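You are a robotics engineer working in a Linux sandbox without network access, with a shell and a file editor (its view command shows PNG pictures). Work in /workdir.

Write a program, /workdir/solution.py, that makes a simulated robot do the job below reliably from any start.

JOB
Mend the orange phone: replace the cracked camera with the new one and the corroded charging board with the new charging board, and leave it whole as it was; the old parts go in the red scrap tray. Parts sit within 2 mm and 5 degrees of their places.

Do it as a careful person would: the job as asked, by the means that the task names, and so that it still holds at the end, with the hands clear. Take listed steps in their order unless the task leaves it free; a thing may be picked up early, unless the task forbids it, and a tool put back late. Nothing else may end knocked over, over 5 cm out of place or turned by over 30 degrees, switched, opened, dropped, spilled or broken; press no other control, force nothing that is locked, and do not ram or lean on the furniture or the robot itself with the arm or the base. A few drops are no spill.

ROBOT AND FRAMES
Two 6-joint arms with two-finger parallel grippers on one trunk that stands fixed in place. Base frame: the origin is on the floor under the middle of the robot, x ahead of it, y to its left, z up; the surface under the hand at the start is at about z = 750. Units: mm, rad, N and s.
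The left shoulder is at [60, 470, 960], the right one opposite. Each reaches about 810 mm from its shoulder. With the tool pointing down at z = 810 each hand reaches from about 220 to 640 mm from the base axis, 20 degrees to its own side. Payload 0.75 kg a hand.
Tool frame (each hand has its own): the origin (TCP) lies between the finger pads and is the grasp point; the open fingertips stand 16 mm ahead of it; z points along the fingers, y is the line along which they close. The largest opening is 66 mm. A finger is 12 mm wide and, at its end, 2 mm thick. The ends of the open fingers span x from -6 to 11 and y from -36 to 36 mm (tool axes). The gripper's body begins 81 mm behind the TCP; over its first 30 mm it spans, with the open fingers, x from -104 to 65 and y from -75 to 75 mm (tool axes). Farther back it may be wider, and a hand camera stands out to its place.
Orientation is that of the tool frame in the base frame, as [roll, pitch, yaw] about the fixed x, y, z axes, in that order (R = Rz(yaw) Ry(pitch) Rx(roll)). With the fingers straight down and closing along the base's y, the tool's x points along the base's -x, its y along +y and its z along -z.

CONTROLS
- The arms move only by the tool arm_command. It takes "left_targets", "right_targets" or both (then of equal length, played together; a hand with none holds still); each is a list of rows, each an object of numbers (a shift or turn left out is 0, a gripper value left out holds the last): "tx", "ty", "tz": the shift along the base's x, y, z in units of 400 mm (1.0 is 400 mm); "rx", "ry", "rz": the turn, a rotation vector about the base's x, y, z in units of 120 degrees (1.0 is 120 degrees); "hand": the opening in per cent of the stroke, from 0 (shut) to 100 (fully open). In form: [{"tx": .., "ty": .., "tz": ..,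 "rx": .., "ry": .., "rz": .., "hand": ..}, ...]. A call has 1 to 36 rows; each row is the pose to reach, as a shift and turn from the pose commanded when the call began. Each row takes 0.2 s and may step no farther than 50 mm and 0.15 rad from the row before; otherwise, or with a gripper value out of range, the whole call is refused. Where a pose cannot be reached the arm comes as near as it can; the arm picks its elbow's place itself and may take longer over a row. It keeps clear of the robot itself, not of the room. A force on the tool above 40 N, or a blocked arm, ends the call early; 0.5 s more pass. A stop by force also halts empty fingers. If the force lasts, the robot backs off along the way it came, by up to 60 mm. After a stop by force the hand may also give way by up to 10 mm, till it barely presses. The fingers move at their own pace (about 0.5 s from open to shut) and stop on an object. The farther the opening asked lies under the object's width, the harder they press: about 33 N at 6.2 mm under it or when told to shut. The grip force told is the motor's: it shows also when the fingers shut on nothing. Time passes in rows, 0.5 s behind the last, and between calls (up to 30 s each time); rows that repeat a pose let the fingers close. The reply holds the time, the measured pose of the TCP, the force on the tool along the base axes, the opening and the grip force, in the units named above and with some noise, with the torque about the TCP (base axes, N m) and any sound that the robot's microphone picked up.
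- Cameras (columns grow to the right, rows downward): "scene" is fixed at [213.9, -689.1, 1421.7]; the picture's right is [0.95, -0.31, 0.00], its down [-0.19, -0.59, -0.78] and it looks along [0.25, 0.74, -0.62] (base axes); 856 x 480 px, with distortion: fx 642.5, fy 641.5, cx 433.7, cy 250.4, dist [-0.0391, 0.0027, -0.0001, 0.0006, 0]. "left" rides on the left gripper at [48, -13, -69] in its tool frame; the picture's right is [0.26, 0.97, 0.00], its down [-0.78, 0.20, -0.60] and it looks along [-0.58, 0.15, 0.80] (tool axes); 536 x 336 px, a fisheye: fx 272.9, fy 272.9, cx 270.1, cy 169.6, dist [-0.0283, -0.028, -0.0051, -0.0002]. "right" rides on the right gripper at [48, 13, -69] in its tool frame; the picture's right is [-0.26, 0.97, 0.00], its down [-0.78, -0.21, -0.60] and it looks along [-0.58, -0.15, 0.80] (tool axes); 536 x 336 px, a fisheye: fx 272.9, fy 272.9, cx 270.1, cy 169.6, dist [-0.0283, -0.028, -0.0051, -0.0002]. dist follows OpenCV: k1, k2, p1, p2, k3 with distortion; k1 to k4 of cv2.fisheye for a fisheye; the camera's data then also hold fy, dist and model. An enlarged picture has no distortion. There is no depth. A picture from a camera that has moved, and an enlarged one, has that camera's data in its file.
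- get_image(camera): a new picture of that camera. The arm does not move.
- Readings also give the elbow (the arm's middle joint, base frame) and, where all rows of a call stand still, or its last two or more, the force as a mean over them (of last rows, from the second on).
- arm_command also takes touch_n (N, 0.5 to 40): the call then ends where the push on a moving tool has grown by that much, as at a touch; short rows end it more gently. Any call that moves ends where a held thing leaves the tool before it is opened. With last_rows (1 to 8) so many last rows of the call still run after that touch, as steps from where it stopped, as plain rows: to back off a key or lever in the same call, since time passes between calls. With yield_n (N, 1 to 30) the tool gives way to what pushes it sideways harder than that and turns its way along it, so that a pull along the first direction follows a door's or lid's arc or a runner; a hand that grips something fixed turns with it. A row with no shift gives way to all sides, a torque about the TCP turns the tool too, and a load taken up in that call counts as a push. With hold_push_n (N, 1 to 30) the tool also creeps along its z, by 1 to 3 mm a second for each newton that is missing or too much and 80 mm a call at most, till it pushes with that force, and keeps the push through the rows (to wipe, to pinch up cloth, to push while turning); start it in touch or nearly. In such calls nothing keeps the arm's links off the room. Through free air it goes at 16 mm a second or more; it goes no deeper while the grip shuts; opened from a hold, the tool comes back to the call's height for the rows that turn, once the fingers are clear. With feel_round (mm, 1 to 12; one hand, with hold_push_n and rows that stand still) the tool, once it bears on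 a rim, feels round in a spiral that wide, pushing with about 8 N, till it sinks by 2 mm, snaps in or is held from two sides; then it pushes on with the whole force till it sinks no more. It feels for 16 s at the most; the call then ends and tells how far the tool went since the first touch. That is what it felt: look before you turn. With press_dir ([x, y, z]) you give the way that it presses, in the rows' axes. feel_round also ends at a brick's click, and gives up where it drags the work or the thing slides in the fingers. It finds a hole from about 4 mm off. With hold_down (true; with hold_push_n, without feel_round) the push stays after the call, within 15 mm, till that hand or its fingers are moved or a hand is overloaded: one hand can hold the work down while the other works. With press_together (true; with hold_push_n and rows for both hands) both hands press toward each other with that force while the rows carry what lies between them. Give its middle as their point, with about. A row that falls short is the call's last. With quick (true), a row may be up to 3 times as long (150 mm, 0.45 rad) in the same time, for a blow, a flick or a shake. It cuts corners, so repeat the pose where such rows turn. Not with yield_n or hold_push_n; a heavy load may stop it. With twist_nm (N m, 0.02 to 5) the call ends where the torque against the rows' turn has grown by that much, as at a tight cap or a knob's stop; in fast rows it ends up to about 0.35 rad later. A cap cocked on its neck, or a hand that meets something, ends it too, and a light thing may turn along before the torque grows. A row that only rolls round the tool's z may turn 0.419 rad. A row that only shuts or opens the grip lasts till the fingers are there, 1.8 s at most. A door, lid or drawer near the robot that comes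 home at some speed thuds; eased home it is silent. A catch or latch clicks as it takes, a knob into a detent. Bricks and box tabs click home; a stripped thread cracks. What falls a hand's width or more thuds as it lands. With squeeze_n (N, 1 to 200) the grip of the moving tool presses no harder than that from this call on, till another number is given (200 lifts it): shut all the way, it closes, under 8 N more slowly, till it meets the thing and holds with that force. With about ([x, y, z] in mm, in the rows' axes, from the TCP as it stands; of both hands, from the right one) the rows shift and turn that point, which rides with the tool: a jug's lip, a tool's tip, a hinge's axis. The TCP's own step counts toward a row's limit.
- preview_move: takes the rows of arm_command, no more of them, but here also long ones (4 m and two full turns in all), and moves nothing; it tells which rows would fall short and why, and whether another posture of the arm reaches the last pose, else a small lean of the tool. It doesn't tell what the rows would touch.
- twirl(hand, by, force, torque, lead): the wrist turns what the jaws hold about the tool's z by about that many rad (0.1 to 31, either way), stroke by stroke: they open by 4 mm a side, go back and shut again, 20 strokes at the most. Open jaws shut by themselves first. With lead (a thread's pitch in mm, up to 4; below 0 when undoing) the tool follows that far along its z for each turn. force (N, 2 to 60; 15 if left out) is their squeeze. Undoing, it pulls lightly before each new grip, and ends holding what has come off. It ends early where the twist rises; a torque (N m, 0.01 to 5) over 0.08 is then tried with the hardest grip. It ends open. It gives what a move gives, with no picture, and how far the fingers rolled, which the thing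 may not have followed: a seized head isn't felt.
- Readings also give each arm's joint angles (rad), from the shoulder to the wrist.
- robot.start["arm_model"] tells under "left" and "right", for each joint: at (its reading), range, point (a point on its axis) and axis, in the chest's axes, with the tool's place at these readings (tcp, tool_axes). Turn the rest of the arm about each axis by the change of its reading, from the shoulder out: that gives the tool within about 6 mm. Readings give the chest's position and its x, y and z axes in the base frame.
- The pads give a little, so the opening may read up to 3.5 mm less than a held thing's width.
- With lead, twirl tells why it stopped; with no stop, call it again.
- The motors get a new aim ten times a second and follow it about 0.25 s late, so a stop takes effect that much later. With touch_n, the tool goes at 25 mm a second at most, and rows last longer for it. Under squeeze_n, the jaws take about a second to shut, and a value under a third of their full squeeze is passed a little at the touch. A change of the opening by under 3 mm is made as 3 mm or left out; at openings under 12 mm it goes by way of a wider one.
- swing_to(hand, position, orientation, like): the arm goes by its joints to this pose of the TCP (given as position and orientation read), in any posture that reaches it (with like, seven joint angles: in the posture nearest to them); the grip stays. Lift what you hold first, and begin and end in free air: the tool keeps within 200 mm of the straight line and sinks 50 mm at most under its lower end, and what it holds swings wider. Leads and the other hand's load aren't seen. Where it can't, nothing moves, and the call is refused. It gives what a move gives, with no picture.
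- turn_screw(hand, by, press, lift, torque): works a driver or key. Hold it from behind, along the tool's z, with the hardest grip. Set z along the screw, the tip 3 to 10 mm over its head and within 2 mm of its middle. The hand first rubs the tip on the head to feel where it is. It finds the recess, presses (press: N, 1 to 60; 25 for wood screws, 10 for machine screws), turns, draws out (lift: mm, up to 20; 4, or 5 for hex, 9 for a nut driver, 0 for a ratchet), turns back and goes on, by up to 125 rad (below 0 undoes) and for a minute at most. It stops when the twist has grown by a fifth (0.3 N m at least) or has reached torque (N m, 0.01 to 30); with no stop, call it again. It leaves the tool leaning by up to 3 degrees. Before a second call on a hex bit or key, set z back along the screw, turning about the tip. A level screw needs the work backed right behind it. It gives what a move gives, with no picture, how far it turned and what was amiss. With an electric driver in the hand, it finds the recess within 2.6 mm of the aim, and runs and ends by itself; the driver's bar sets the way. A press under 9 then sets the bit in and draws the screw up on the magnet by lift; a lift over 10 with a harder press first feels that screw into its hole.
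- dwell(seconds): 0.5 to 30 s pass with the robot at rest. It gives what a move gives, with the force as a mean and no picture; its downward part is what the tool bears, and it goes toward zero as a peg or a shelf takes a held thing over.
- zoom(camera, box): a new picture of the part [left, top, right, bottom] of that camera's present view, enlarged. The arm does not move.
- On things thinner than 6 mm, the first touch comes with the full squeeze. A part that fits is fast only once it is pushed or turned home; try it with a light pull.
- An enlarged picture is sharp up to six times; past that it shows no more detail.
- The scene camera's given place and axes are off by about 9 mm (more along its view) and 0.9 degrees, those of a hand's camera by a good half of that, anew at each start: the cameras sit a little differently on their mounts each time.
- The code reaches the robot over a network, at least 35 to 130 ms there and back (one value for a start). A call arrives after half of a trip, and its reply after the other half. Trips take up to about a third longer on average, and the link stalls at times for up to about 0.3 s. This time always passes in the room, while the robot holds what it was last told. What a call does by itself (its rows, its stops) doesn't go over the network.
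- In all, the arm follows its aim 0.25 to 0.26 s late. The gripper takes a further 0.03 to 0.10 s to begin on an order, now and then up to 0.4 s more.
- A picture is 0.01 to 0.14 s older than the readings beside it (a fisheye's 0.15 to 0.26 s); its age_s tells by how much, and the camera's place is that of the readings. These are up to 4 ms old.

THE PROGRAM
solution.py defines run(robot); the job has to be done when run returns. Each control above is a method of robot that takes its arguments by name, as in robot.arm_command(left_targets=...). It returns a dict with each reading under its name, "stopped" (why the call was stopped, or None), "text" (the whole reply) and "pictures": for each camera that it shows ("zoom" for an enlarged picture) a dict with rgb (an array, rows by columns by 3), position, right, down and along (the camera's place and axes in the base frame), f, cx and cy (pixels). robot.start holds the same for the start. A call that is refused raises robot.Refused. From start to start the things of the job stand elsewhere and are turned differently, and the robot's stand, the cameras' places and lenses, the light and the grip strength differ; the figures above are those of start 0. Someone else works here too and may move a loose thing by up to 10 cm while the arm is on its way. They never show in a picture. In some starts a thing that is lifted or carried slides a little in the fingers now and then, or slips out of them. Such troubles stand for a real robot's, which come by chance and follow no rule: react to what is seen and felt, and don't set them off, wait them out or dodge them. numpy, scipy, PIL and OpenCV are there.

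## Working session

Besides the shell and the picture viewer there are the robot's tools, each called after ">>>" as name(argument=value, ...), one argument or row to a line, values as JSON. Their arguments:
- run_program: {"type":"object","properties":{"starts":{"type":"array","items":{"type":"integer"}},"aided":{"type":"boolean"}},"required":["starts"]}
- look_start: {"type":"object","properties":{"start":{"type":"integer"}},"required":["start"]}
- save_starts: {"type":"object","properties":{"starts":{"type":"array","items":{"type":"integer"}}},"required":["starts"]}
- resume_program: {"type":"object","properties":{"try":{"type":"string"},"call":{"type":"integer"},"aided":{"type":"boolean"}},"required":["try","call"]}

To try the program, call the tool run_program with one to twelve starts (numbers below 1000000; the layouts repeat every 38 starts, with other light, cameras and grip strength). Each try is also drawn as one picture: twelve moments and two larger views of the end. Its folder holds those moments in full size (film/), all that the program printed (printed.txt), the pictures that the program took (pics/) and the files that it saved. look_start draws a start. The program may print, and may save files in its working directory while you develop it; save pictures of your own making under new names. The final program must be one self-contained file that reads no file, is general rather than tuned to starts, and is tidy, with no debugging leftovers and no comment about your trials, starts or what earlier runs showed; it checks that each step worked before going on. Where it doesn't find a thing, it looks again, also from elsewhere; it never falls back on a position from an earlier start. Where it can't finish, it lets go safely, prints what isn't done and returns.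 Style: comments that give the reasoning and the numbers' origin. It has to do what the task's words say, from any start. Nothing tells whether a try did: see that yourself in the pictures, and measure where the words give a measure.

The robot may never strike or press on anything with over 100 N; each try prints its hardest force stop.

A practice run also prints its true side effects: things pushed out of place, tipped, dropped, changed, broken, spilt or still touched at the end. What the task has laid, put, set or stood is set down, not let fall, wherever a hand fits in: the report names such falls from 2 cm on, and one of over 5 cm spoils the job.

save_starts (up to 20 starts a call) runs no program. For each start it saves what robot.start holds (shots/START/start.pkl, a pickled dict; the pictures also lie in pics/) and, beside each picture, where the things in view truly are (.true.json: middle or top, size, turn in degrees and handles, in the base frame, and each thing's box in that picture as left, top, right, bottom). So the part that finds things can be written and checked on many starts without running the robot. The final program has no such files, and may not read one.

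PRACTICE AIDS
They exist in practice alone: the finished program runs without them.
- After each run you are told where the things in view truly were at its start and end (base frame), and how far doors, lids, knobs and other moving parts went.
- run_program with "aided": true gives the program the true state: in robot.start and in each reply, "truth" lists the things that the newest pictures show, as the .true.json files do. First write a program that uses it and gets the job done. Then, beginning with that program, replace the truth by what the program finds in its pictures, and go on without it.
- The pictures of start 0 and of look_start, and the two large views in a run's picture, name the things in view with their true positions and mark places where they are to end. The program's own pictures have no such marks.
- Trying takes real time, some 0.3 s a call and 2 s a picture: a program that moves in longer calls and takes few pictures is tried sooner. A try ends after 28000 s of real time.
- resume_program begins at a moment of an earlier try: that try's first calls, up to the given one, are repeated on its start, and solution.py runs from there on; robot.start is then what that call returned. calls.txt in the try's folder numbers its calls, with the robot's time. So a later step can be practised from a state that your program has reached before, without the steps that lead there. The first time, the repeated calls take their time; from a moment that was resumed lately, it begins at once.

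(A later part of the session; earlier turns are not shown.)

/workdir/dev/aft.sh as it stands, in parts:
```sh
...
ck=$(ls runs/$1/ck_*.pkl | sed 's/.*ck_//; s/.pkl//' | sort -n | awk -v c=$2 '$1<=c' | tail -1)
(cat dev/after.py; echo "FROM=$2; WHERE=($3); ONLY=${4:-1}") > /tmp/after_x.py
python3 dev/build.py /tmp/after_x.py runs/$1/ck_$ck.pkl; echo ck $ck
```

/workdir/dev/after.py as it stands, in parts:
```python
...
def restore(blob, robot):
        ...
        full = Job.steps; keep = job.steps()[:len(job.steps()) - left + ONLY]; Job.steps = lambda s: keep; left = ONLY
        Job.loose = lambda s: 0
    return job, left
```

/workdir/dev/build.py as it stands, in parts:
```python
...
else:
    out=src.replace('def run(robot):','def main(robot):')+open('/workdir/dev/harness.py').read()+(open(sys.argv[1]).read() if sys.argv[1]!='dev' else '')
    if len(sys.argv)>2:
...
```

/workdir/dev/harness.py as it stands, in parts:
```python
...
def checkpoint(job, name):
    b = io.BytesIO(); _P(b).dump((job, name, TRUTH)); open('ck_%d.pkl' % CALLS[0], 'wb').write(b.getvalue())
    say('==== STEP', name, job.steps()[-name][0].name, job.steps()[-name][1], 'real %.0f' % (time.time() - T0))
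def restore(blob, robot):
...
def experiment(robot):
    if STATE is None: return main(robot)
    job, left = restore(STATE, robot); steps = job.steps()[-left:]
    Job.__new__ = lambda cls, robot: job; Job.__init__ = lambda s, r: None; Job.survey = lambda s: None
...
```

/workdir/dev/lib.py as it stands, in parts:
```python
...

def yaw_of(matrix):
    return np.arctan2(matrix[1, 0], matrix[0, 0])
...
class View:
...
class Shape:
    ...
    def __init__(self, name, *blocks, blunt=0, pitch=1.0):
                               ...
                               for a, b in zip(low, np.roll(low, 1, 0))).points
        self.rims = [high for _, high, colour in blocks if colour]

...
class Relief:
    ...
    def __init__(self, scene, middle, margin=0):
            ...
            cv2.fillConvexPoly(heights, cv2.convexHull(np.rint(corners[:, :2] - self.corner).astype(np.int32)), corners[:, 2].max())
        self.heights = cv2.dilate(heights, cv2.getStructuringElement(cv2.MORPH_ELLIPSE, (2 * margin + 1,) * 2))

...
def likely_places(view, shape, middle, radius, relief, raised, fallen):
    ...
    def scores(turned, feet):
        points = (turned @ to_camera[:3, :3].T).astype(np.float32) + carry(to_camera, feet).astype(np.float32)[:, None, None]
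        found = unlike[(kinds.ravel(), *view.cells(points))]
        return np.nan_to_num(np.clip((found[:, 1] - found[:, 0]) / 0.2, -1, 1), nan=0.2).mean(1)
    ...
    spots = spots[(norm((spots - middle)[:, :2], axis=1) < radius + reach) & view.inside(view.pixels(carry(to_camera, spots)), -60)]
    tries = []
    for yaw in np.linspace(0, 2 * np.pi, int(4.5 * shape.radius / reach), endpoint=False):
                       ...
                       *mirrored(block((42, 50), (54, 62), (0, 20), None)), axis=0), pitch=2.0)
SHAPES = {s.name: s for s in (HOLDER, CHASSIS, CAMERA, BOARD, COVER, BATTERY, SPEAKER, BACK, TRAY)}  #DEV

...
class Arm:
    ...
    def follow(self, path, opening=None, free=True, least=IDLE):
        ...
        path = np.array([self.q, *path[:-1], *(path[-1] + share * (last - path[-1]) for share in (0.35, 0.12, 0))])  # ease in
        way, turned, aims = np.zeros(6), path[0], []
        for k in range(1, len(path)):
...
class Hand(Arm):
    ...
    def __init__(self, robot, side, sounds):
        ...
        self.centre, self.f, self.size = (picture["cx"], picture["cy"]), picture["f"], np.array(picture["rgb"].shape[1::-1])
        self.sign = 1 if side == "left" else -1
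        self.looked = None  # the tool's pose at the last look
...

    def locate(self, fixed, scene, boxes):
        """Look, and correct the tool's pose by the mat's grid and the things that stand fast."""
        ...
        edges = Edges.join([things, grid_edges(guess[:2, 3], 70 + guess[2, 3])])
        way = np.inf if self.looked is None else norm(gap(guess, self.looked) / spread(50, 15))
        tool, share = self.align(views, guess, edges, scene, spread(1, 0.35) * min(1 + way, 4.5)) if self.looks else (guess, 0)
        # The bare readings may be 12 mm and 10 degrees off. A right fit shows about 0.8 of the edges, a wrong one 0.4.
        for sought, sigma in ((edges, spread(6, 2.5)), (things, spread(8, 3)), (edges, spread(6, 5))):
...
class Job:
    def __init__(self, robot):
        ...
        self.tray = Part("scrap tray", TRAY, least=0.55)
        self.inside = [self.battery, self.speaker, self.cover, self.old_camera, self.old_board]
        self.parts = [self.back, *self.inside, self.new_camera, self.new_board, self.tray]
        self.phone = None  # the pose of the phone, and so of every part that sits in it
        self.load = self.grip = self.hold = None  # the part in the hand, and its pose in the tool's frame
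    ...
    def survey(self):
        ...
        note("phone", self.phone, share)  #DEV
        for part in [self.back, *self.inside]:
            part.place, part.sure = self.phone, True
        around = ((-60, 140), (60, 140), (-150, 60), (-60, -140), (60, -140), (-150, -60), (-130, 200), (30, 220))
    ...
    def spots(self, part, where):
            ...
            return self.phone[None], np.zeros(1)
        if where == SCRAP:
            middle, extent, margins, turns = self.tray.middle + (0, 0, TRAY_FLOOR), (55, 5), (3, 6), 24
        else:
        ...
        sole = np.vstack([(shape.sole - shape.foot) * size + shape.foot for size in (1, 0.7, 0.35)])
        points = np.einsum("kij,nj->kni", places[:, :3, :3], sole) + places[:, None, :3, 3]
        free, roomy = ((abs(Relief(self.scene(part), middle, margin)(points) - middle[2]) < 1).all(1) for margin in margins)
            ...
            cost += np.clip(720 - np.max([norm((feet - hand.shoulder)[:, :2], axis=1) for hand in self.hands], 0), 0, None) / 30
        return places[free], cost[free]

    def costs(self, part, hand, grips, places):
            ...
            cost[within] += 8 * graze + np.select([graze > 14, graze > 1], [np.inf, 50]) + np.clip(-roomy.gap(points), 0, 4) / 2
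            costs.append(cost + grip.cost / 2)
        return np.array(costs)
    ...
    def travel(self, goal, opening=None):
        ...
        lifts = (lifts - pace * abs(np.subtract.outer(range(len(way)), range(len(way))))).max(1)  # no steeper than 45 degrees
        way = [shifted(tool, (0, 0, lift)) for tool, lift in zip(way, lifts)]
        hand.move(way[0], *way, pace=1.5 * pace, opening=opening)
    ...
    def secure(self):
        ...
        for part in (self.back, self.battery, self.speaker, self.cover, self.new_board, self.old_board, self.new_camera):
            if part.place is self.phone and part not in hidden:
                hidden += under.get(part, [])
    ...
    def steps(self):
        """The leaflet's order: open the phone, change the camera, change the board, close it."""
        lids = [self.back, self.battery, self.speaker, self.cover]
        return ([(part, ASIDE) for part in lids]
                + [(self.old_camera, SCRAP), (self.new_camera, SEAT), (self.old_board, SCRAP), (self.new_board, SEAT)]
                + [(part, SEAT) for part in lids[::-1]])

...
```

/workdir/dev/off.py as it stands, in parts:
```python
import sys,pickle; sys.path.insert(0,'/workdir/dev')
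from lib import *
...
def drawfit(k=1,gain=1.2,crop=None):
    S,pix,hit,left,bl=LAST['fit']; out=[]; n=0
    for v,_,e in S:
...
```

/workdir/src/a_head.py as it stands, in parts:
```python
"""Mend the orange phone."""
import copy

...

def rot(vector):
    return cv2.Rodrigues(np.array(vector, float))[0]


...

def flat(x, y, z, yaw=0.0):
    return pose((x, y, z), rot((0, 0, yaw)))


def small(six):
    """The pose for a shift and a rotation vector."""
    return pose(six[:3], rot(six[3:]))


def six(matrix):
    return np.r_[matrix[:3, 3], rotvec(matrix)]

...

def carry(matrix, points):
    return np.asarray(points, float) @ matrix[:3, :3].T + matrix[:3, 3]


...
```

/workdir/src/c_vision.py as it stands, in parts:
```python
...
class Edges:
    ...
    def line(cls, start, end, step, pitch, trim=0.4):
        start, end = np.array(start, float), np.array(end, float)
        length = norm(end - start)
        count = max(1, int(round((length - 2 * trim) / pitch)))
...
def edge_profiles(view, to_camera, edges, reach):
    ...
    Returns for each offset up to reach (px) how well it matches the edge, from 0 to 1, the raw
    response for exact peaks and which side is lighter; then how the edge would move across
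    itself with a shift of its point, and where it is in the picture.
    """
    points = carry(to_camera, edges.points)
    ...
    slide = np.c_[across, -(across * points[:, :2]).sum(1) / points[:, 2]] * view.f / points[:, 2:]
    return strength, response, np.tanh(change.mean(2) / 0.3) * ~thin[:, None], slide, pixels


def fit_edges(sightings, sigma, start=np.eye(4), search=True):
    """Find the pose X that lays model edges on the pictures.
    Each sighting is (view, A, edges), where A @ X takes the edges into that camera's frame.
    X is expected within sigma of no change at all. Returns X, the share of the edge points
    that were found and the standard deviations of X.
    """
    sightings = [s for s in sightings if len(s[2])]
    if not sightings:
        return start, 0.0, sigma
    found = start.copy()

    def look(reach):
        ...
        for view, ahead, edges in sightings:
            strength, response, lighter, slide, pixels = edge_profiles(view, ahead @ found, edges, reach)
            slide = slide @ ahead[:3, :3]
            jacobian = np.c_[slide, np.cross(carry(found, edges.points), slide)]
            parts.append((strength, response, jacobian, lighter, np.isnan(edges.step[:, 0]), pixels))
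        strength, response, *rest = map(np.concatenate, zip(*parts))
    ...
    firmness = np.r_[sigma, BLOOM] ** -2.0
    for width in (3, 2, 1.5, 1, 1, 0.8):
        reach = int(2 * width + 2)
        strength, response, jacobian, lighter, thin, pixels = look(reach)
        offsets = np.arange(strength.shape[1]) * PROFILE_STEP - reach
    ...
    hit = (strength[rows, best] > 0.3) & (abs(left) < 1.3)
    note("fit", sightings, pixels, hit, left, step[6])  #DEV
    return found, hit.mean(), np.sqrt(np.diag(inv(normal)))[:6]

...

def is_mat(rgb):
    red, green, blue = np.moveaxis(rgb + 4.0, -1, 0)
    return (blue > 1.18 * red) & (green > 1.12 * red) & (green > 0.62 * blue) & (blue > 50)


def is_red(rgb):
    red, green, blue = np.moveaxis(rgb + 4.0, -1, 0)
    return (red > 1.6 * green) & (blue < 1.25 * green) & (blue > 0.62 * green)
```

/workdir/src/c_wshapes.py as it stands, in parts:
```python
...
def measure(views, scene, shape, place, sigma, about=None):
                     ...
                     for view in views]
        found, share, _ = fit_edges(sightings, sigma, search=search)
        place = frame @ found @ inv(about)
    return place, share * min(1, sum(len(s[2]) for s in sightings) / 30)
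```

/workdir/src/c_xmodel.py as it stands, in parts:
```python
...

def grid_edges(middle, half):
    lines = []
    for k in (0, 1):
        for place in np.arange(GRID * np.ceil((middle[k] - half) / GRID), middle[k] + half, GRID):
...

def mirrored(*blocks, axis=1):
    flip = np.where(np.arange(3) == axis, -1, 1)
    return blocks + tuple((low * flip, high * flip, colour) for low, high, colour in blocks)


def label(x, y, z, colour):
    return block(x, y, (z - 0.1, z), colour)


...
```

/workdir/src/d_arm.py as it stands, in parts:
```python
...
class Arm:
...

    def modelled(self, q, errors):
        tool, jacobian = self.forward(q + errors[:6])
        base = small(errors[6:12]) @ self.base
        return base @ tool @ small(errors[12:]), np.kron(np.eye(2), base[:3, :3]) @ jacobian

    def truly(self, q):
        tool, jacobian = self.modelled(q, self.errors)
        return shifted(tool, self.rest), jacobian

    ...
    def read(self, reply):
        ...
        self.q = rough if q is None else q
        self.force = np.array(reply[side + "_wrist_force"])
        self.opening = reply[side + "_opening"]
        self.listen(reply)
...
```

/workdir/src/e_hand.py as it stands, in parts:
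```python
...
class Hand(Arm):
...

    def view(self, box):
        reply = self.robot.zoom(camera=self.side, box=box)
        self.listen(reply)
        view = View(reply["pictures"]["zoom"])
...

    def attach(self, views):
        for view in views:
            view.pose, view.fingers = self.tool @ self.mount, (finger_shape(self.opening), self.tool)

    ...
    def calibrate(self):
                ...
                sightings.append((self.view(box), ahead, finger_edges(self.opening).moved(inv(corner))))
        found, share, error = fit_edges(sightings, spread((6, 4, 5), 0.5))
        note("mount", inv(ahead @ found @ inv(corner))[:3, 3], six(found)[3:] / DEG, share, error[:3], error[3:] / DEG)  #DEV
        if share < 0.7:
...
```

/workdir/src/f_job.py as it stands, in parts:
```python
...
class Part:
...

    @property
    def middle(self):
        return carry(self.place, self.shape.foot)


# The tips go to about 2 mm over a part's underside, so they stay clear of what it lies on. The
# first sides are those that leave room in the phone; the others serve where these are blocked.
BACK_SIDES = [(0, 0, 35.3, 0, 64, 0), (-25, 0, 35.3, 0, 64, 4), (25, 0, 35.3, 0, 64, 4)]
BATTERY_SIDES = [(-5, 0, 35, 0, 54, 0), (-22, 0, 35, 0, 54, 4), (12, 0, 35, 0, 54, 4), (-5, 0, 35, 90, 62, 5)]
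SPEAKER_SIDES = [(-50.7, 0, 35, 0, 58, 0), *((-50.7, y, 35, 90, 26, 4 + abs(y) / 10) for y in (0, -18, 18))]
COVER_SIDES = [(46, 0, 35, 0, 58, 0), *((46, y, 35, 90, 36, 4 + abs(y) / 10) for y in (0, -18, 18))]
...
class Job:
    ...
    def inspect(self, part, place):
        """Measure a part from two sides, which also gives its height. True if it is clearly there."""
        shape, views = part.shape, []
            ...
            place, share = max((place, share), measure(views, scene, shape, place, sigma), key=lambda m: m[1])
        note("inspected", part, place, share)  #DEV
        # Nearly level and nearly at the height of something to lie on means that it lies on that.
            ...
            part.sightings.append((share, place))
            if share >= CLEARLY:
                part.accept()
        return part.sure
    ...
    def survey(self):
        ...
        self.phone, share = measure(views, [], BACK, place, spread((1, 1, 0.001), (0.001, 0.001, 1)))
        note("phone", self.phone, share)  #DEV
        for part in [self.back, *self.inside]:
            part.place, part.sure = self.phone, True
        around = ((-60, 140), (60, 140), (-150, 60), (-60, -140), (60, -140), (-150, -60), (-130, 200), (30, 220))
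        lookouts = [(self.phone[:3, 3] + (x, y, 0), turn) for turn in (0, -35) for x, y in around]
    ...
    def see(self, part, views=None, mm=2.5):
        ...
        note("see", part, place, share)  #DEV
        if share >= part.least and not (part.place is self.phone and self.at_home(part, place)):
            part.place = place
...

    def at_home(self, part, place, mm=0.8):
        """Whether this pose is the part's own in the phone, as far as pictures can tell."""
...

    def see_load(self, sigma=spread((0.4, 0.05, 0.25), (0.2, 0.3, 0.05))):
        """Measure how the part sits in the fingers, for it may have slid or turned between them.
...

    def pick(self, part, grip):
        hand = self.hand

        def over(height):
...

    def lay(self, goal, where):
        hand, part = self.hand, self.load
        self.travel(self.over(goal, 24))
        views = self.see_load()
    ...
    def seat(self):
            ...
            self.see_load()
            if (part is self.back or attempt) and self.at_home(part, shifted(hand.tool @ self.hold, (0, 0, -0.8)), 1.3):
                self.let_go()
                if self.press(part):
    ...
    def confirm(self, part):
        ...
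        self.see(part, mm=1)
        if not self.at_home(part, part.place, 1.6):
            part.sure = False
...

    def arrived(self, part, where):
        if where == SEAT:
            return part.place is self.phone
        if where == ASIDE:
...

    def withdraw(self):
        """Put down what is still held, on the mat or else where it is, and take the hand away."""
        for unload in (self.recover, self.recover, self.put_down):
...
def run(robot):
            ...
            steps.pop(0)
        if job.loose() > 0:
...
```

```bash
cd /workdir && python3 - <<'E'
import re,glob,numpy as np
for f in sorted(glob.glob('runs/0[0-3][0-9]_*/out.txt')):
    L=open(f).read().split('\n'); step=plan=''; last=-99
    for i,l in enumerate(L):
        if not l.startswith('['): continue
        try: n=int(l[1:l.index(']')])
        except: continue
        if 'STEP' in l: step=l.split('STEP')[1].split('real')[0]
        if 'PLAN' in l: plan=n
        if re.search('DROP|MISHAP',l): last=n
        m=re.search(r'TRUTH moved (.*?) \[(.*?)\] -> \[(.*?)\] (\S+) (\S+)',l)
        if m and n-last>25 and n>20:
            a,b=(np.array(m[k].split(','),float) for k in(2,3))
            if abs(a[2]-b[2])<1.5 and np.linalg.norm(a-b)>12: print(f[5:-8],n,m[1],(b-a)[:2],m[4],'| step',step,'plan@',plan)
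E
grep -h "\] phone \[" runs/0[123]*/out.txt | awk '{print $NF}' | sort -n | head -3 | tr '\n' ' '; echo; grep -h -A4 "\] laid" runs/019_*/out.txt runs/030_*/out.txt runs/029_*/out.txt | grep "see corroded" | awk '{print $NF}' | sort -n | tr '\n' ' '; echo;  grep -h -A4 "\] laid" runs/019_*/out.txt runs/030_*/out.txt runs/029_*/out.txt | grep "see cracked" | awk '{print $NF}' | sort -n | tr '\n' ' '
```

```text
019_start6 135 phone back [  5. -57.] -88.0 | step  9 mainboard cover aside  plan@ 133
029_start50 486 leaflet [-26. 606.] -90.0 | step  8 cracked camera in the scrap tray  plan@ 351
029_start50 518 leaflet [  26. -606.] -86.0 | step  8 cracked camera in the scrap tray  plan@ 351
030_start80 602 speaker housing [-63.  66.] -91.0 | step  3 speaker housing in the phone  plan@ 599
0.8165659438322076 0.8286661753868828 0.83298755186722 
0.68 0.76 0.81 0.82 0.84 0.85 0.86 0.87 0.87 0.88 0.88 0.88 0.88 0.89 0.89 0.89 0.89 0.89 0.89 0.90 0.90 0.91 0.91 0.91 0.91 0.91 0.91 0.92 0.92 0.92 0.92 0.93 0.94 0.94 0.94 0.94 0.96 
0.70 0.73 0.76 0.77 0.77 0.77 0.77 0.79 0.80 0.81 0.82 0.83 0.83 0.84 0.84 0.87 0.87 0.89 0.90 0.92 0.92 0.94 
```

```bash
cd /workdir && cat > /tmp/e2.py <<'E'
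import sys; sys.path.insert(0,'/workdir/dev')
from ed import *
f='src/a_head.py'
sub(f,'"""Mend the orange phone."""\n','''"""Mend the orange phone: change its camera and its charging board, and close it again.

A part must be set to within about a millimetre and a degree, but the arms' readings are several
times as far off, and their joints stick. So the program goes by what the hand cameras see:

- All poses are in the station's frame, which is that of the grid printed on the mat. At each look
  the grid and the phone's holder are fitted to the picture, which gives the hand's true pose.
- Each thing has a model of a few coloured blocks. It is found by its patches of colour and then
  measured by its edges, where it lies and again in the fingers.
- Moves are made in the joints' angles, each aim leading its joint by that joint's friction.
- The job is a list of "bring this part there". Each step is checked by the width in the fingers,
  by pictures and by the sound of the clips. If a part slips or has been moved, it is sought and
  the step is taken up anew from where it lies.

Units are mm, rad and N, and poses are 4 x 4 matrices.
"""
''')
sub(f,'''def rot(vector):
''','''def rot(vector):
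    """The matrix for a rotation vector."""
''')
sub(f,'''def flat(x, y, z, yaw=0.0):
''','''def flat(x, y, z, yaw=0.0):
    """A level pose."""
''')
sub(f,'''def small(six):
    """The pose for a shift and a rotation vector."""
    return pose(six[:3], rot(six[3:]))


def six(matrix):
''','''def small(change):
    """The pose for six numbers: a shift and a rotation vector."""
    return pose(change[:3], rot(change[3:]))


def six(matrix):
    """A pose as a shift and a rotation vector."""
''')
sub(f,'''def carry(matrix, points):
''','''def carry(matrix, points):
    """Points given in a pose's own frame, in the frame that the pose is given in."""
''')

f='src/c_vision.py'
sub(f,'''        start, end = np.array(start, float), np.array(end, float)
''','''        """Points a pitch apart along a straight edge, short of its corners."""
        start, end = np.array(start, float), np.array(end, float)
''')
sub(f,'''    response for exact peaks and which side is lighter; then how the edge would move across
    itself with a shift of its point, and where it is in the picture.
''','''    response for exact peaks and which side is lighter; then how the edge would move across
    itself with a shift of its point.
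''')
sub(f,"* ~thin[:, None], slide, pixels\n","* ~thin[:, None], slide\n")
sub(f,"def fit_edges(sightings, sigma, start=np.eye(4), search=True):","def fit_edges(sightings, sigma, search=True):")
sub(f,'''    X is expected within sigma of no change at all. Returns X, the share of the edge points
    that were found and the standard deviations of X.
    """
    sightings = [s for s in sightings if len(s[2])]
    if not sightings:
        return start, 0.0, sigma
    found = start.copy()
''','''    X is expected within sigma of no change at all. Returns X and the share of the edge points
    that were found.
    """
    sightings, found = [s for s in sightings if len(s[2])], np.eye(4)
    if not sightings:
        return found, 0.0
''')
sub(f,"strength, response, lighter, slide, pixels = edge_profiles","strength, response, lighter, slide = edge_profiles")
sub(f,"np.isnan(edges.step[:, 0]), pixels))","np.isnan(edges.step[:, 0])))")
sub(f,"strength, response, jacobian, lighter, thin, pixels = look(reach)","strength, response, jacobian, lighter, thin = look(reach)")
sub(f,'''    note("fit", sightings, pixels, hit, left, step[6])  #DEV
    return found, hit.mean(), np.sqrt(np.diag(inv(normal)))[:6]''','''    note("fit", sightings, found, hit, left, step[6])  #DEV
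    return found, hit.mean()''')
sub(f,"    for width in (3, 2, 1.5, 1, 1, 0.8):\n","    for width in (3, 2, 1.5, 1, 1, 0.8):  # px; what misses by more counts little\n")
sub(f,"def is_mat(rgb):\n",'def is_mat(rgb):\n    """The mat is sky blue; ratios of the colours hold in shade too, and the board\'s blue has less green."""\n')
sub(f,"def is_red(rgb):\n",'def is_red(rgb):\n    """The tray\'s red has more blue than the phone\'s orange, and less than the pad\'s pink."""\n')
sub('dev/off.py',"S,pix,hit,left,bl=LAST['fit']; out=[]; n=0","S,X,hit,left,bl=LAST['fit']; out=[]; n=0; pix=np.vstack([v.pixels(carry(A@X,e.points)) for v,A,e in S])")

f='src/c_wshapes.py'
sub(f,"found, share, _ = fit_edges(sightings, sigma, search=search)","found, share = fit_edges(sightings, sigma, search)")
sub(f,"    return place, share * min(1, sum(len(s[2]) for s in sightings) / 30)","    return place, share * min(1, sum(len(s[2]) for s in sightings) / 30)  # a few points fit anywhere")
f='src/c_xmodel.py'
sub(f,"def grid_edges(middle, half):\n",'def grid_edges(middle, half):\n    """The mat\'s lines in a square round a place."""\n')
sub(f,"def mirrored(*blocks, axis=1):\n",'def mirrored(*blocks, axis=1):\n    """These blocks and their mirror images."""\n')
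sub(f,"def label(x, y, z, colour):\n",'def label(x, y, z, colour):\n    """A flat patch of colour."""\n')
f='src/d_arm.py'
sub(f,'''        self.force = np.array(reply[side + "_wrist_force"])
''','''        self.force = np.array(reply[side + "_wrist_force"])  #DEV
''')
sub(f,"    def modelled(self, q, errors):\n",'    def modelled(self, q, errors):\n        """The same in the station\'s frame, with these errors of the joints, the base and the hand (six each)."""\n')
sub(f,"    def truly(self, q):\n",'    def truly(self, q):\n        """The same by all that the pictures have taught."""\n')
f='src/e_hand.py'
sub(f,"found, share, error = fit_edges(sightings, spread((6, 4, 5), 0.5))","found, share = fit_edges(sightings, spread((6, 4, 5), 0.5))")
sub(f,", share, error[:3], error[3:] / DEG)  #DEV",", share)  #DEV")
sub(f,"found, share, _ = fit_edges(sightings, sigma, search=search)","found, share = fit_edges(sightings, sigma, search)")
sub(f,"    def view(self, box):\n",'    def view(self, box):\n        """An enlarged picture, which unlike the fisheye\'s own has no distortion."""\n')
sub(f,"    def attach(self, views):\n",'    def attach(self, views):\n        """Give the views the poses of the camera and the fingers, as these are now believed to be."""\n')

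f='src/f_job.py'
sub(f,'''    @property
    def middle(self):
        return carry(self.place, self.shape.foot)
''','''    @property
    def middle(self):
        return carry(self.place, self.shape.foot)

    def agrees(self, place, other, mm):
        """Whether two poses of the part differ by less than this, in shift and in the turn of its rim."""
        foot = pose(self.shape.foot)
        miss = gap(place @ foot, other @ foot)
        return norm(miss[:3]) < mm and norm(miss[3:]) * self.shape.radius < mm
''')
between(f,"    def at_home(self, part, place, mm=0.8):","    def see_load(","")
sub(f,"not (part.place is self.phone and self.at_home(part, place))","not (part.place is self.phone and part.agrees(place, self.phone, 0.8))")
sub(f,'''            if (part is self.back or attempt) and self.at_home(part, shifted(hand.tool @ self.hold, (0, 0, -0.8)), 1.3):
''','''            on_clips = part.agrees(hand.tool @ self.hold, shifted(self.phone, (0, 0, 0.8)), 1.3)
            if on_clips and (part is self.back or attempt):
''')
sub(f,"if not self.at_home(part, part.place, 1.6):","if not part.agrees(part.place, self.phone, 1.6):")
sub(f,'''            if share >= CLEARLY:
''','''            if share >= CLEARLY or part.place is not None and part.agrees(place, part.place, 2):
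''')
sub(f,'''"""Measure a part from two sides, which also gives its height. True if it is clearly there."""''','''"""Measure a part from two sides, which also gives its height. True if it is clearly, or still, there."""''')
sub(f,'''        note("phone", self.phone, share)  #DEV
''','''        note("phone", self.phone, share)  #DEV
        if share < self.back.least:
            raise Trouble("the phone does not show well enough to be measured")
''')
sub(f,"    def pick(self, part, grip):\n",'    def pick(self, part, grip):\n        """Take a part, looking again on the way down, and lift it clear."""\n')
sub(f,"    def lay(self, goal, where):\n",'    def lay(self, goal, where):\n        """Set the load down on the mat or in the tray, and see that it lies there."""\n')
sub(f,"    def arrived(self, part, where):\n",'    def arrived(self, part, where):\n        """Whether the part lies where it belongs."""\n')
sub(f,'''    def withdraw(self):
''','''    def review(self):
        """Check the end: no part is unclipped under the back, and no one has taken an old part out of the tray."""
        if self.loose() > 0:
            self.bring(self.back, ASIDE)
            self.bring(self.back, SEAT)
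        self.tray.sure = self.old_camera.sure = self.old_board.sure = False
        self.bring(self.old_camera, SCRAP)
        self.bring(self.old_board, SCRAP)

    def withdraw(self):
''')
between(f,"        if job.loose() > 0:\n            job.bring(job.back, ASIDE)",None,'''        note("checkpoint", job, 0)  #DEV
        job.review()
        print("The phone is mended.")
    except (Trouble, Mishap) as trouble:
        left = "; ".join(f"{part.name} {where}" for part, where in steps) or "the last check"
        print(f"Stopped: {trouble}. Not done: {left}.")
        note("STOPPED", trouble)  #DEV
    finally:
        job.withdraw()
''')
sub('dev/harness.py',"say('==== STEP', name, job.steps()[-name][0].name, job.steps()[-name][1],","say('==== STEP', name, *((job.steps()[-name][0].name, job.steps()[-name][1]) if name else ('review',)),")
sub('dev/harness.py',"steps = job.steps()[-left:]","steps = job.steps()[12 - left:] if len(job.steps()) == 12 else job.steps()[-left:]")
sub('dev/after.py',"        Job.loose = lambda s: 0","        Job.loose = lambda s: 0; Job.review = lambda s: None")
E
python3 /tmp/e2.py && python3 dev/build.py final && awk 'length>120 {print FILENAME":"FNR": "$0}' src/*.py | grep -v "#DEV"; grep -n "fit_edges" dev/*.py | head
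```

```text
src/c_wshapes.py:50:         self.sole = Edges.join(Edges.line(a, b, (0, 0, 0), 4.0, 0) for low, _, _ in blocks if low[0, 2] < self.foot[2] + 0.5
src/c_wshapes.py:76:         near = np.flatnonzero(((pixels > outline.min(0)) & (pixels < outline.max(0))).all(1) | (corners[:, 2].min() < 1))
src/c_wshapes.py:103:     chosen &= np.where(thin, (colour == MAT).all((0, 2)), creased | (norm(tone(colour[2]) - tone(colour[0]), axis=1) > 0.15))
src/c_wshapes.py:118:         for corners in sorted((carry(place, b) for shape, place in scene for b in shape.blocks), key=lambda c: c[:, 2].max()):
src/c_wshapes.py:119:             cv2.fillConvexPoly(heights, cv2.convexHull(np.rint(corners[:, :2] - self.corner).astype(np.int32)), corners[:, 2].max())
src/c_wshapes.py:182:         points = (turned @ to_camera[:3, :3].T).astype(np.float32) + carry(to_camera, feet).astype(np.float32)[:, None, None]
src/c_wshapes.py:187:     spots = spots[(norm((spots - middle)[:, :2], axis=1) < radius + reach) & view.inside(view.pixels(carry(to_camera, spots)), -60)]
src/c_wshapes.py:217:         sightings = [(view, inv(view.pose) @ frame, seen_edges(view, scene + [view.fingers, (shape, place)], edges).moved(inv(frame)))
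src/c_xmodel.py:39:     across, outward = np.array([(0, 0), (0.5, 0), (1, 0), (0, 1), (0.25, 1), (0.5, 1), (0.75, 1), (1, 1)]).T[:, None, :, None]
src/c_xmodel.py:69: HOLDER = Shape("holder", block((-85, 85), (-51, 51), (0, 8), GREY, 6), block((-67, 67), (-32, 32), (31.6, 32.3), DARK, 8),
src/c_xmodel.py:70:                *mirrored(*mirrored(block((17, 27), (32.4, 38.2), (31.6, 32), RED), block((17, 27), (32, 39), (8, 29), None),
src/c_xmodel.py:73:                 *mirrored(block((-62.1, -61.1), (8, 24), (32.7, 33.5), DARK), block((-41.4, -39.8), (8, 24), (32.7, 33.4), DARK),
src/c_xmodel.py:74:                           block((-60.9, -41.8), (24.3, 27), (32.7, 33.4), DARK), block((-37.7, -36.2), (8, 27), (32.7, 33.4), DARK),
src/c_xmodel.py:75:                           block((26.2, 27.7), (8, 27), (32.7, 33.4), DARK), block((-30, 20), (27.3, 31), (32.7, 33.2), DARK)),
src/c_xmodel.py:81: CAMERA = Shape("camera", block((45.1, 56.9), (11.1, 22.9), (32.7, 36.6), STEEL), disc(51, 17, 4.5, (36.6, 37.5), DARK), pitch=0.5)
src/c_xmodel.py:82: BOARD = Shape("board", block((-60.7, -41.7), (-24, 24), (32.8, 33.5), BLUE), block((-52.5, -43.5), (-10, 10), (33.5, 36.4), STEEL),
src/c_xmodel.py:86: BATTERY = Shape("battery", block((-36, 26), (-27, 27), (33.5, 37.6), DARK, 1.5), label((11.7, 25.1), (-25, 25), 38.1, YELLOW),
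src/c_xmodel.py:88: SPEAKER = Shape("speaker", block((-63.6, -37.7), (-29, 29), (33.1, 37.8), DARK, 1), label((-58.5, -44.5), (6.1, 24.2), 38, STEEL),
src/c_xmodel.py:93: TRAY = Shape("tray", block((-46, 46), (-58, 58), (0, 4), RED), *mirrored(block((-43, 43), (57.5, 61.3), (1.8, 19.2), RED)),
src/d_arm.py:102:         return np.where((stretch > 300) & (stretch < REACH) & (abs(heading) < 102 * DEG) & (lean < 48 * DEG), strain, np.inf)
src/d_arm.py:191:         path = np.array([self.q, *path[:-1], *(path[-1] + share * (last - path[-1]) for share in (0.35, 0.12, 0))])  # ease in
src/e_hand.py:21:         self.centre, self.f, self.size = (picture["cx"], picture["cy"]), picture["f"], np.array(picture["rgb"].shape[1::-1])
src/e_hand.py:83:         sightings = [(view, inv(self.mount), seen_edges(view, scene + [view.fingers], edges).moved(inv(tool))) for view in views]
src/e_hand.py:93:         tool, share = self.align(views, guess, edges, scene, spread(1, 0.35) * min(1 + way, 4.5)) if self.looks else (guess, 0)
src/e_hand.py:97:                 other = self.align(views, self.align(views, guess, sought, scene, sigma)[0], edges, scene, spread(2, 0.7))
src/f_job.py:159:         relief, core = Relief(self.scene(part), middle), middle + 0.6 * (sole - middle)  # its rim may be under the phone
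src/f_job.py:170:                 return is_red(view.sample(view.pixels(carry(inv(view.pose) @ place, 0.7 * shape.sole))[None])).mean() > 0.3
src/f_job.py:210:             quarters = np.round((yaw_of(self.phone if part.place is None else part.place) - yaw_of(place)) / (np.pi / 2))
src/f_job.py:307:         free, roomy = ((abs(Relief(self.scene(part), middle, margin)(points) - middle[2]) < 1).all(1) for margin in margins)
src/f_job.py:314:         aloof = np.clip(GATE + 15 - abs((feet - middle) @ self.phone[:3, 1]), 0, None) / 30  # the way to the phone is by its side
src/f_job.py:317:             cost += np.clip(720 - np.max([norm((feet - hand.shoulder)[:, :2], axis=1) for hand in self.hands], 0), 0, None) / 30
src/f_job.py:328:             points = np.einsum("kij,nj->kni", tools[within, :3, :3], hand_points(grip.opening)) + tools[within, None, :3, 3]
src/f_job.py:331:             cost[within] += 8 * graze + np.select([graze > 14, graze > 1], [np.inf, 50]) + np.clip(-roomy.gap(points), 0, 4) / 2
src/f_job.py:385:             way += [shifted(shifted(start, change * k), (0, 0, 0, 0, 0, turn * k)) for k in np.arange(1, count + 1) / count]
src/f_job.py:387:         lifts = np.array([max(0, clearance - relief.gap(p), floor - p[:, 2].min()) for p in (carry(tool, points) for tool in way)])
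src/f_job.py:388:         lifts = (lifts - pace * abs(np.subtract.outer(range(len(way)), range(len(way))))).max(1)  # no steeper than 45 degrees
src/f_job.py:550:         for part in (self.back, self.battery, self.speaker, self.cover, self.new_board, self.old_board, self.new_camera):
src/f_job.py:555:                     self.use(min(self.hands, key=lambda hand: min(hand.strain(self.phone @ grip.tool) for grip in part.grips)))
src/f_job.py:568:         self.hand.move(shifted(self.hand.tool, (0, 0, -Relief(self.scene(part), sole[0]).gap(sole))), pace=3, free=False)
dev/common.py:58:        X,share,err=fit_edges(S,sigma,search=search and not k); place=place@centre@X@inv(centre)
dev/common_old.py:58:        X,share,err=fit_edges(S,sigma,search=search and not k); place=place@centre@X@inv(centre)
dev/lib.py:241:def fit_edges(sightings, sigma, search=True):
dev/lib.py:546:        found, share = fit_edges(sightings, sigma, search)
dev/lib.py:992:        found, share = fit_edges(sightings, spread((6, 4, 5), 0.5))
dev/lib.py:1003:        found, share = fit_edges(sightings, sigma, search)
dev/x1.py:15:        X,share,err=fit_edges([(v,inv(A.mount),e)],spread(1.5,.5))
```

```bash
cd /workdir && cp dev/lib.py /tmp/lib_before.py && cat > /tmp/e3.py <<'E'
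import sys; sys.path.insert(0,'/workdir/dev')
from ed import *
f='src/a_head.py'
sub(f,'''def yaw_of(matrix):''','''def carry_all(matrices, points):
    """The same for many poses at once."""
    return np.einsum("kij,nj->kni", matrices[:, :3, :3], points) + matrices[:, None, :3, 3]


def yaw_of(matrix):''')
f='src/c_wshapes.py'
between(f,"        self.sole = Edges.join(","        self.rims =",'''        lowest = [low for low, _, _ in blocks if low[0, 2] < self.foot[2] + 0.5]
        self.sole = Edges.join(Edges.line(a, b, (0, 0, 0), 4.0, 0)  # points round its underside
                               for low in lowest for a, b in zip(low, np.roll(low, 1, 0))).points
''')
sub(f,'''        near = np.flatnonzero(((pixels > outline.min(0)) & (pixels < outline.max(0))).all(1) | (corners[:, 2].min() < 1))
''','''        behind = corners[:, 2].min() < 1  # then the outline is no bound
        near = np.flatnonzero(((pixels > outline.min(0)) & (pixels < outline.max(0))).all(1) | behind)
''')
sub(f,'''    chosen &= np.where(thin, (colour == MAT).all((0, 2)), creased | (norm(tone(colour[2]) - tone(colour[0]), axis=1) > 0.15))
''','''    contrast = norm(tone(colour[2]) - tone(colour[0]), axis=1)
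    chosen &= np.where(thin, (colour == MAT).all((0, 2)), creased | (contrast > 0.15))
''')
between(f,"        for corners in sorted((carry(place, b)","        self.heights =",'''        blocks = [carry(place, corners) for shape, place in scene for corners in shape.blocks]
        for corners in sorted(blocks, key=lambda corners: corners[:, 2].max()):
            outline = cv2.convexHull(np.rint(corners[:, :2] - self.corner).astype(np.int32))
            cv2.fillConvexPoly(heights, outline, corners[:, 2].max())
''')
between(f,"        points = (turned @ to_camera","        found = unlike",'''        turned, feet = turned @ to_camera[:3, :3].T, carry(to_camera, feet)
        points = turned.astype(np.float32) + feet.astype(np.float32)[:, None, None]
''')
between(f,"    spots = spots[(norm((spots - middle)","    tries = []",'''    spots = spots[norm((spots - middle)[:, :2], axis=1) < radius + reach]
    spots = spots[view.inside(view.pixels(carry(to_camera, spots)), -60)]
''')
between(f,"        sightings = [(view, inv(view.pose) @ frame, seen","        found, share =",'''        shown = [seen_edges(view, scene + [view.fingers, (shape, place)], edges) for view in views]
        sightings = [(view, inv(view.pose) @ frame, seen.moved(inv(frame))) for view, seen in zip(views, shown)]
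''')
sub(f,"sum(len(s[2]) for s in sightings) / 30)","sum(map(len, shown)) / 30)")
f='src/c_xmodel.py'
between(f,"    across, outward = np.array","    x = -2",'''    section = np.array([(0, 0), (0.5, 0), (1, 0), (0, 1), (0.25, 1), (0.5, 1), (0.75, 1), (1, 1)])
    across, outward = section.T[:, None, :, None]
''')
between(f,'HOLDER = Shape("holder"',"SHAPES = ",'''HOLDER = Shape(
    "holder",
    block((-85, 85), (-51, 51), (0, 8), GREY, 6),  # its plate
    block((-67, 67), (-32, 32), (31.6, 32.3), DARK, 8),  # the phone's screen, face down
    *mirrored(*mirrored(block((17, 27), (32.4, 38.2), (31.6, 32), RED),  # four jaws and four screws
                        block((17, 27), (32, 39), (8, 29), None),
                        disc(78, 44, 5, (8, 9), None)), axis=0),
    blunt=1, pitch=1.5)
CHASSIS = Shape(
    "chassis",
    block((-65, 65), (-30, 30), (32.6, 32.7), STEEL, 6),
    *mirrored(block((-62.1, -61.1), (8, 24), (32.7, 33.5), DARK),  # the ribs between the seats
              block((-41.4, -39.8), (8, 24), (32.7, 33.4), DARK),
              block((-60.9, -41.8), (24.3, 27), (32.7, 33.4), DARK),
              block((-37.7, -36.2), (8, 27), (32.7, 33.4), DARK),
              block((26.2, 27.7), (8, 27), (32.7, 33.4), DARK),
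              block((-30, 20), (27.3, 31), (32.7, 33.2), DARK)),
    *mirrored(block((64.4, 66), (-20, 20), (32.7, 33.2), DARK), axis=0),
    block((30, 44.8), (-27, 27), (32.7, 33.5), GREEN),  # the mainboard, round the camera's seat
    block((57.3, 62), (-27, 27), (32.7, 33.5), GREEN),
    block((40, 60), (-27, 10.7), (32.7, 33.5), GREEN),
    block((40, 60), (23.3, 27), (32.7, 33.5), GREEN),
    block((44, 59), (-14, 4), (33.5, 34.8), STEEL),  # its shields and its socket
    block((34, 46), (-25, -16), (33.5, 34.6), STEEL),
    block((31, 35), (-6, 6), (33.5, 34.2), DARK),
    pitch=1.5)
CAMERA = Shape(
    "camera",
    block((45.1, 56.9), (11.1, 22.9), (32.7, 36.6), STEEL),
    disc(51, 17, 4.5, (36.6, 37.5), DARK),
    pitch=0.5)
BOARD = Shape(
    "board",
    block((-60.7, -41.7), (-24, 24), (32.8, 33.5), BLUE),
    block((-52.5, -43.5), (-10, 10), (33.5, 36.4), STEEL),  # its can, its port and its flat cable
    block((-62, -54.2), (-4, 4), (33.5, 36.1), STEEL),
    label((-41.7, 18.3), (-6, 6), 32.95, COPPER))
COVER = Shape(
    "cover",
    block((28, 64), (-29, 29), (33.1, 37.8), DARK, 1),
    label((32, 60), (-17, 8), 38, STEEL),
    label((32, 49), (-25, -10), 38, STEEL))
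BATTERY = Shape(
    "battery",
    block((-36, 26), (-27, 27), (33.5, 37.6), DARK, 1.5),
    label((11.7, 25.1), (-25, 25), 38.1, YELLOW),
    label((-29.1, -21.6), (-21.6, 10), 38.1, WHITE))
SPEAKER = Shape(
    "speaker",
    block((-63.6, -37.7), (-29, 29), (33.1, 37.8), DARK, 1),
    label((-58.5, -44.5), (6.1, 24.2), 38, STEEL),
    label((-59.5, -53.5), (-7.8, -3.8), 38, STEEL),
    label((-59.5, -53.5), (-15.8, -11.8), 38, STEEL))
BACK = Shape(
    "back",
    block((-67, 67), (-32, 32), (33.1, 39), ORANGE, 8),
    disc(51, 17, 7, (39.4, 39.55), WHITE),  # the camera's ring, its glass and the flash
    disc(51, 17, 5, (39.55, 39.6), None),
    disc(55, 4, 2, (39.4, 39.5), WHITE))
# The tray's edges are rounded, so its outline lies a little inside its 100 x 124 x 20 mm.
TRAY = Shape(
    "tray",
    block((-46, 46), (-58, 58), (0, 4), RED),
    *mirrored(block((-43, 43), (57.5, 61.3), (1.8, 19.2), RED)),
    *mirrored(block((45.5, 49.3), (-55, 55), (1.8, 19.2), RED),
              *mirrored(block((42, 50), (54, 62), (0, 20), None)), axis=0),
    pitch=2.0)
''')
f='src/d_arm.py'
sub(f,'''        return np.where((stretch > 300) & (stretch < REACH) & (abs(heading) < 102 * DEG) & (lean < 48 * DEG), strain, np.inf)
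''','''        within = (stretch > 300) & (stretch < REACH) & (abs(heading) < 102 * DEG) & (lean < 48 * DEG)
        return np.where(within, strain, np.inf)
''')
between(f,"        path = np.array([self.q, *path[:-1]","        way, turned, aims",'''        easing = [path[-1] + share * (last - path[-1]) for share in (0.35, 0.12, 0)]  # or the joints overshoot
        path = np.array([self.q, *path[:-1], *easing])
''')
f='src/e_hand.py'
between(f,"        self.centre, self.f, self.size =","        self.sign =",'''        self.centre, self.f = (picture["cx"], picture["cy"]), picture["f"]
        self.size = np.array(picture["rgb"].shape[1::-1])
''')
between(f,"        sightings = [(view, inv(self.mount), seen","    def locate(",'''        shown = [seen_edges(view, scene + [view.fingers], edges).moved(inv(tool)) for view in views]
        found, share = fit_edges([(view, inv(self.mount), seen) for view, seen in zip(views, shown)], sigma, search)
        return tool @ inv(found), share * min(1, sum(map(len, shown)) / 60)

''')
between(f,"        way = np.inf if self.looked is None","        # The bare readings",'''        tool, share = guess, 0
        if self.looks:  # the farther the hand has come since the last look, the more it may be off
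            way = np.inf if self.looked is None else norm(gap(guess, self.looked) / spread(50, 15))
            tool, share = self.align(views, guess, edges, scene, spread(1, 0.35) * min(1 + way, 4.5))
''')
sub(f,'''                other = self.align(views, self.align(views, guess, sought, scene, sigma)[0], edges, scene, spread(2, 0.7))
''','''                rough, _ = self.align(views, guess, sought, scene, sigma)
                other = self.align(views, rough, edges, scene, spread(2, 0.7))
''')
f='src/f_job.py'
sub(f,'''        relief, core = Relief(self.scene(part), middle), middle + 0.6 * (sole - middle)  # its rim may be under the phone
''','''        relief = Relief(self.scene(part), middle)
        core = middle + 0.6 * (sole - middle)  # its rim may be under the phone
''')
sub(f,'''                return is_red(view.sample(view.pixels(carry(inv(view.pose) @ place, 0.7 * shape.sole))[None])).mean() > 0.3
''','''                floor = view.pixels(carry(inv(view.pose) @ place, 0.7 * shape.sole))
                return is_red(view.sample(floor[None])).mean() > 0.3
''')
sub(f,'''            quarters = np.round((yaw_of(self.phone if part.place is None else part.place) - yaw_of(place)) / (np.pi / 2))
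''','''            before = yaw_of(self.phone if part.place is None else part.place)
            quarters = np.round((before - yaw_of(place)) / (np.pi / 2))
''')
between(f,'''        points = np.einsum("kij,nj->kni", places''',"        if where == SCRAP:\n            return places[free]",'''        points, scene = carry_all(places, sole), self.scene(part)
        free, roomy = ((abs(Relief(scene, middle, margin)(points) - middle[2]) < 1).all(1) for margin in margins)
''')
between(f,"        aloof = np.clip(","        return places[free], cost[free]",'''        abreast = abs((feet - middle) @ self.phone[:3, 1])  # the way on to the phone is by its side
        cost = norm(feet - part.middle, axis=1) / 100 + 2 * ~roomy + np.maximum(GATE + 15 - abreast, 0) / 30
        if where == ASIDE:  # what both hands reach is kept free for passing parts on
            farther = np.max([norm((feet - hand.shoulder)[:, :2], axis=1) for hand in self.hands], 0)
            cost += np.maximum(720 - farther, 0) / 30
''')
between(f,'''            points = np.einsum("kij,nj->kni", tools''',"            costs.append(",'''            points = carry_all(tools[within], hand_points(grip.opening))
            # The soft arm bears a graze of 1 mm. As a last resort, a finger's sloping back may wedge a part free.
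            graze, tight = np.maximum(-exact.gap(points), 0), np.clip(-roomy.gap(points), 0, 4)
            cost[within] += 8 * graze + np.select([graze > 14, graze > 1], [np.inf, 50]) + tight / 2
''')
between(f,"            way += [shifted(shifted(start, change * k)","        way = [shifted(tool, (0, 0, lift))",'''            shares = np.arange(1, count + 1) / count
            way += [shifted(shifted(start, change * share), (0, 0, 0, 0, 0, turn * share)) for share in shares]
        relief = Relief(self.scene(self.load), (way[0][:3, 3] + goal[:3, 3]) / 2, pace - 2)
        points, steps = carry_all(np.array(way), points), np.arange(len(way))
        lifts = np.maximum(np.maximum(clearance - relief.gap(points), floor - points[..., 2].min(1)), 0)
        lifts = (lifts - pace * abs(steps[:, None] - steps)).max(1)  # no steeper than 45 degrees
''')
between(f,"        for part in (self.back, self.battery, self.speaker, self.cover, self.new_board","            if part.place is self.phone and part not in hidden",'''        for part in (*self.lids, self.new_board, self.old_board, self.new_camera):
''')
sub(f,'''                    self.use(min(self.hands, key=lambda hand: min(hand.strain(self.phone @ grip.tool) for grip in part.grips)))
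''','''                    tools = np.array([self.phone @ grip.tool for grip in part.grips])
                    self.use(min(self.hands, key=lambda hand: hand.strain(tools).min()))
''')
sub(f,'''        self.hand.move(shifted(self.hand.tool, (0, 0, -Relief(self.scene(part), sole[0]).gap(sole))), pace=3, free=False)
''','''        drop = Relief(self.scene(part), sole[0]).gap(sole)
        self.hand.move(shifted(self.hand.tool, (0, 0, -drop)), pace=3, free=False)
''')
sub(f,'''        self.inside = [self.battery, self.speaker, self.cover, self.old_camera, self.old_board]
        self.parts = [self.back, *self.inside, self.new_camera, self.new_board, self.tray]
''','''        self.lids = [self.back, self.battery, self.speaker, self.cover]  # what has to come off first, in this order
        self.parts = [*self.lids, self.old_camera, self.old_board, self.new_camera, self.new_board, self.tray]
''')
sub(f,"        for part in [self.back, *self.inside]:\n","        for part in [*self.lids, self.old_camera, self.old_board]:\n")
sub(f,'''        lids = [self.back, self.battery, self.speaker, self.cover]
        return ([(part, ASIDE) for part in lids]''','''        return ([(part, ASIDE) for part in self.lids]''')
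sub(f,"for part in lids[::-1]])","for part in self.lids[::-1]])")
E
python3 /tmp/e3.py && python3 dev/build.py final && awk 'length>120 {print FILENAME":"FNR": "$0}' solution.py; python3 - <<'E'
import sys; sys.path[:0]=['/tmp','/workdir/dev']
import lib_before as a, lib as b, numpy as np
for k in a.SHAPES: 
    s,t=a.SHAPES[k],b.SHAPES[k]; print(k,all(np.array_equal(getattr(s,n),getattr(t,n),equal_nan=True) for n in('planes','colours','corners','sole')),np.array_equal(s.edges.points,t.edges.points),end='; ')
print(np.array_equal(a.hand_points(30),b.hand_points(30)))
E
python3 dev/build.py dev
```

```text
holder True True; chassis True True; camera True True; board True True; cover True True; battery True True; speaker True True; back True True; tray True True; True
```

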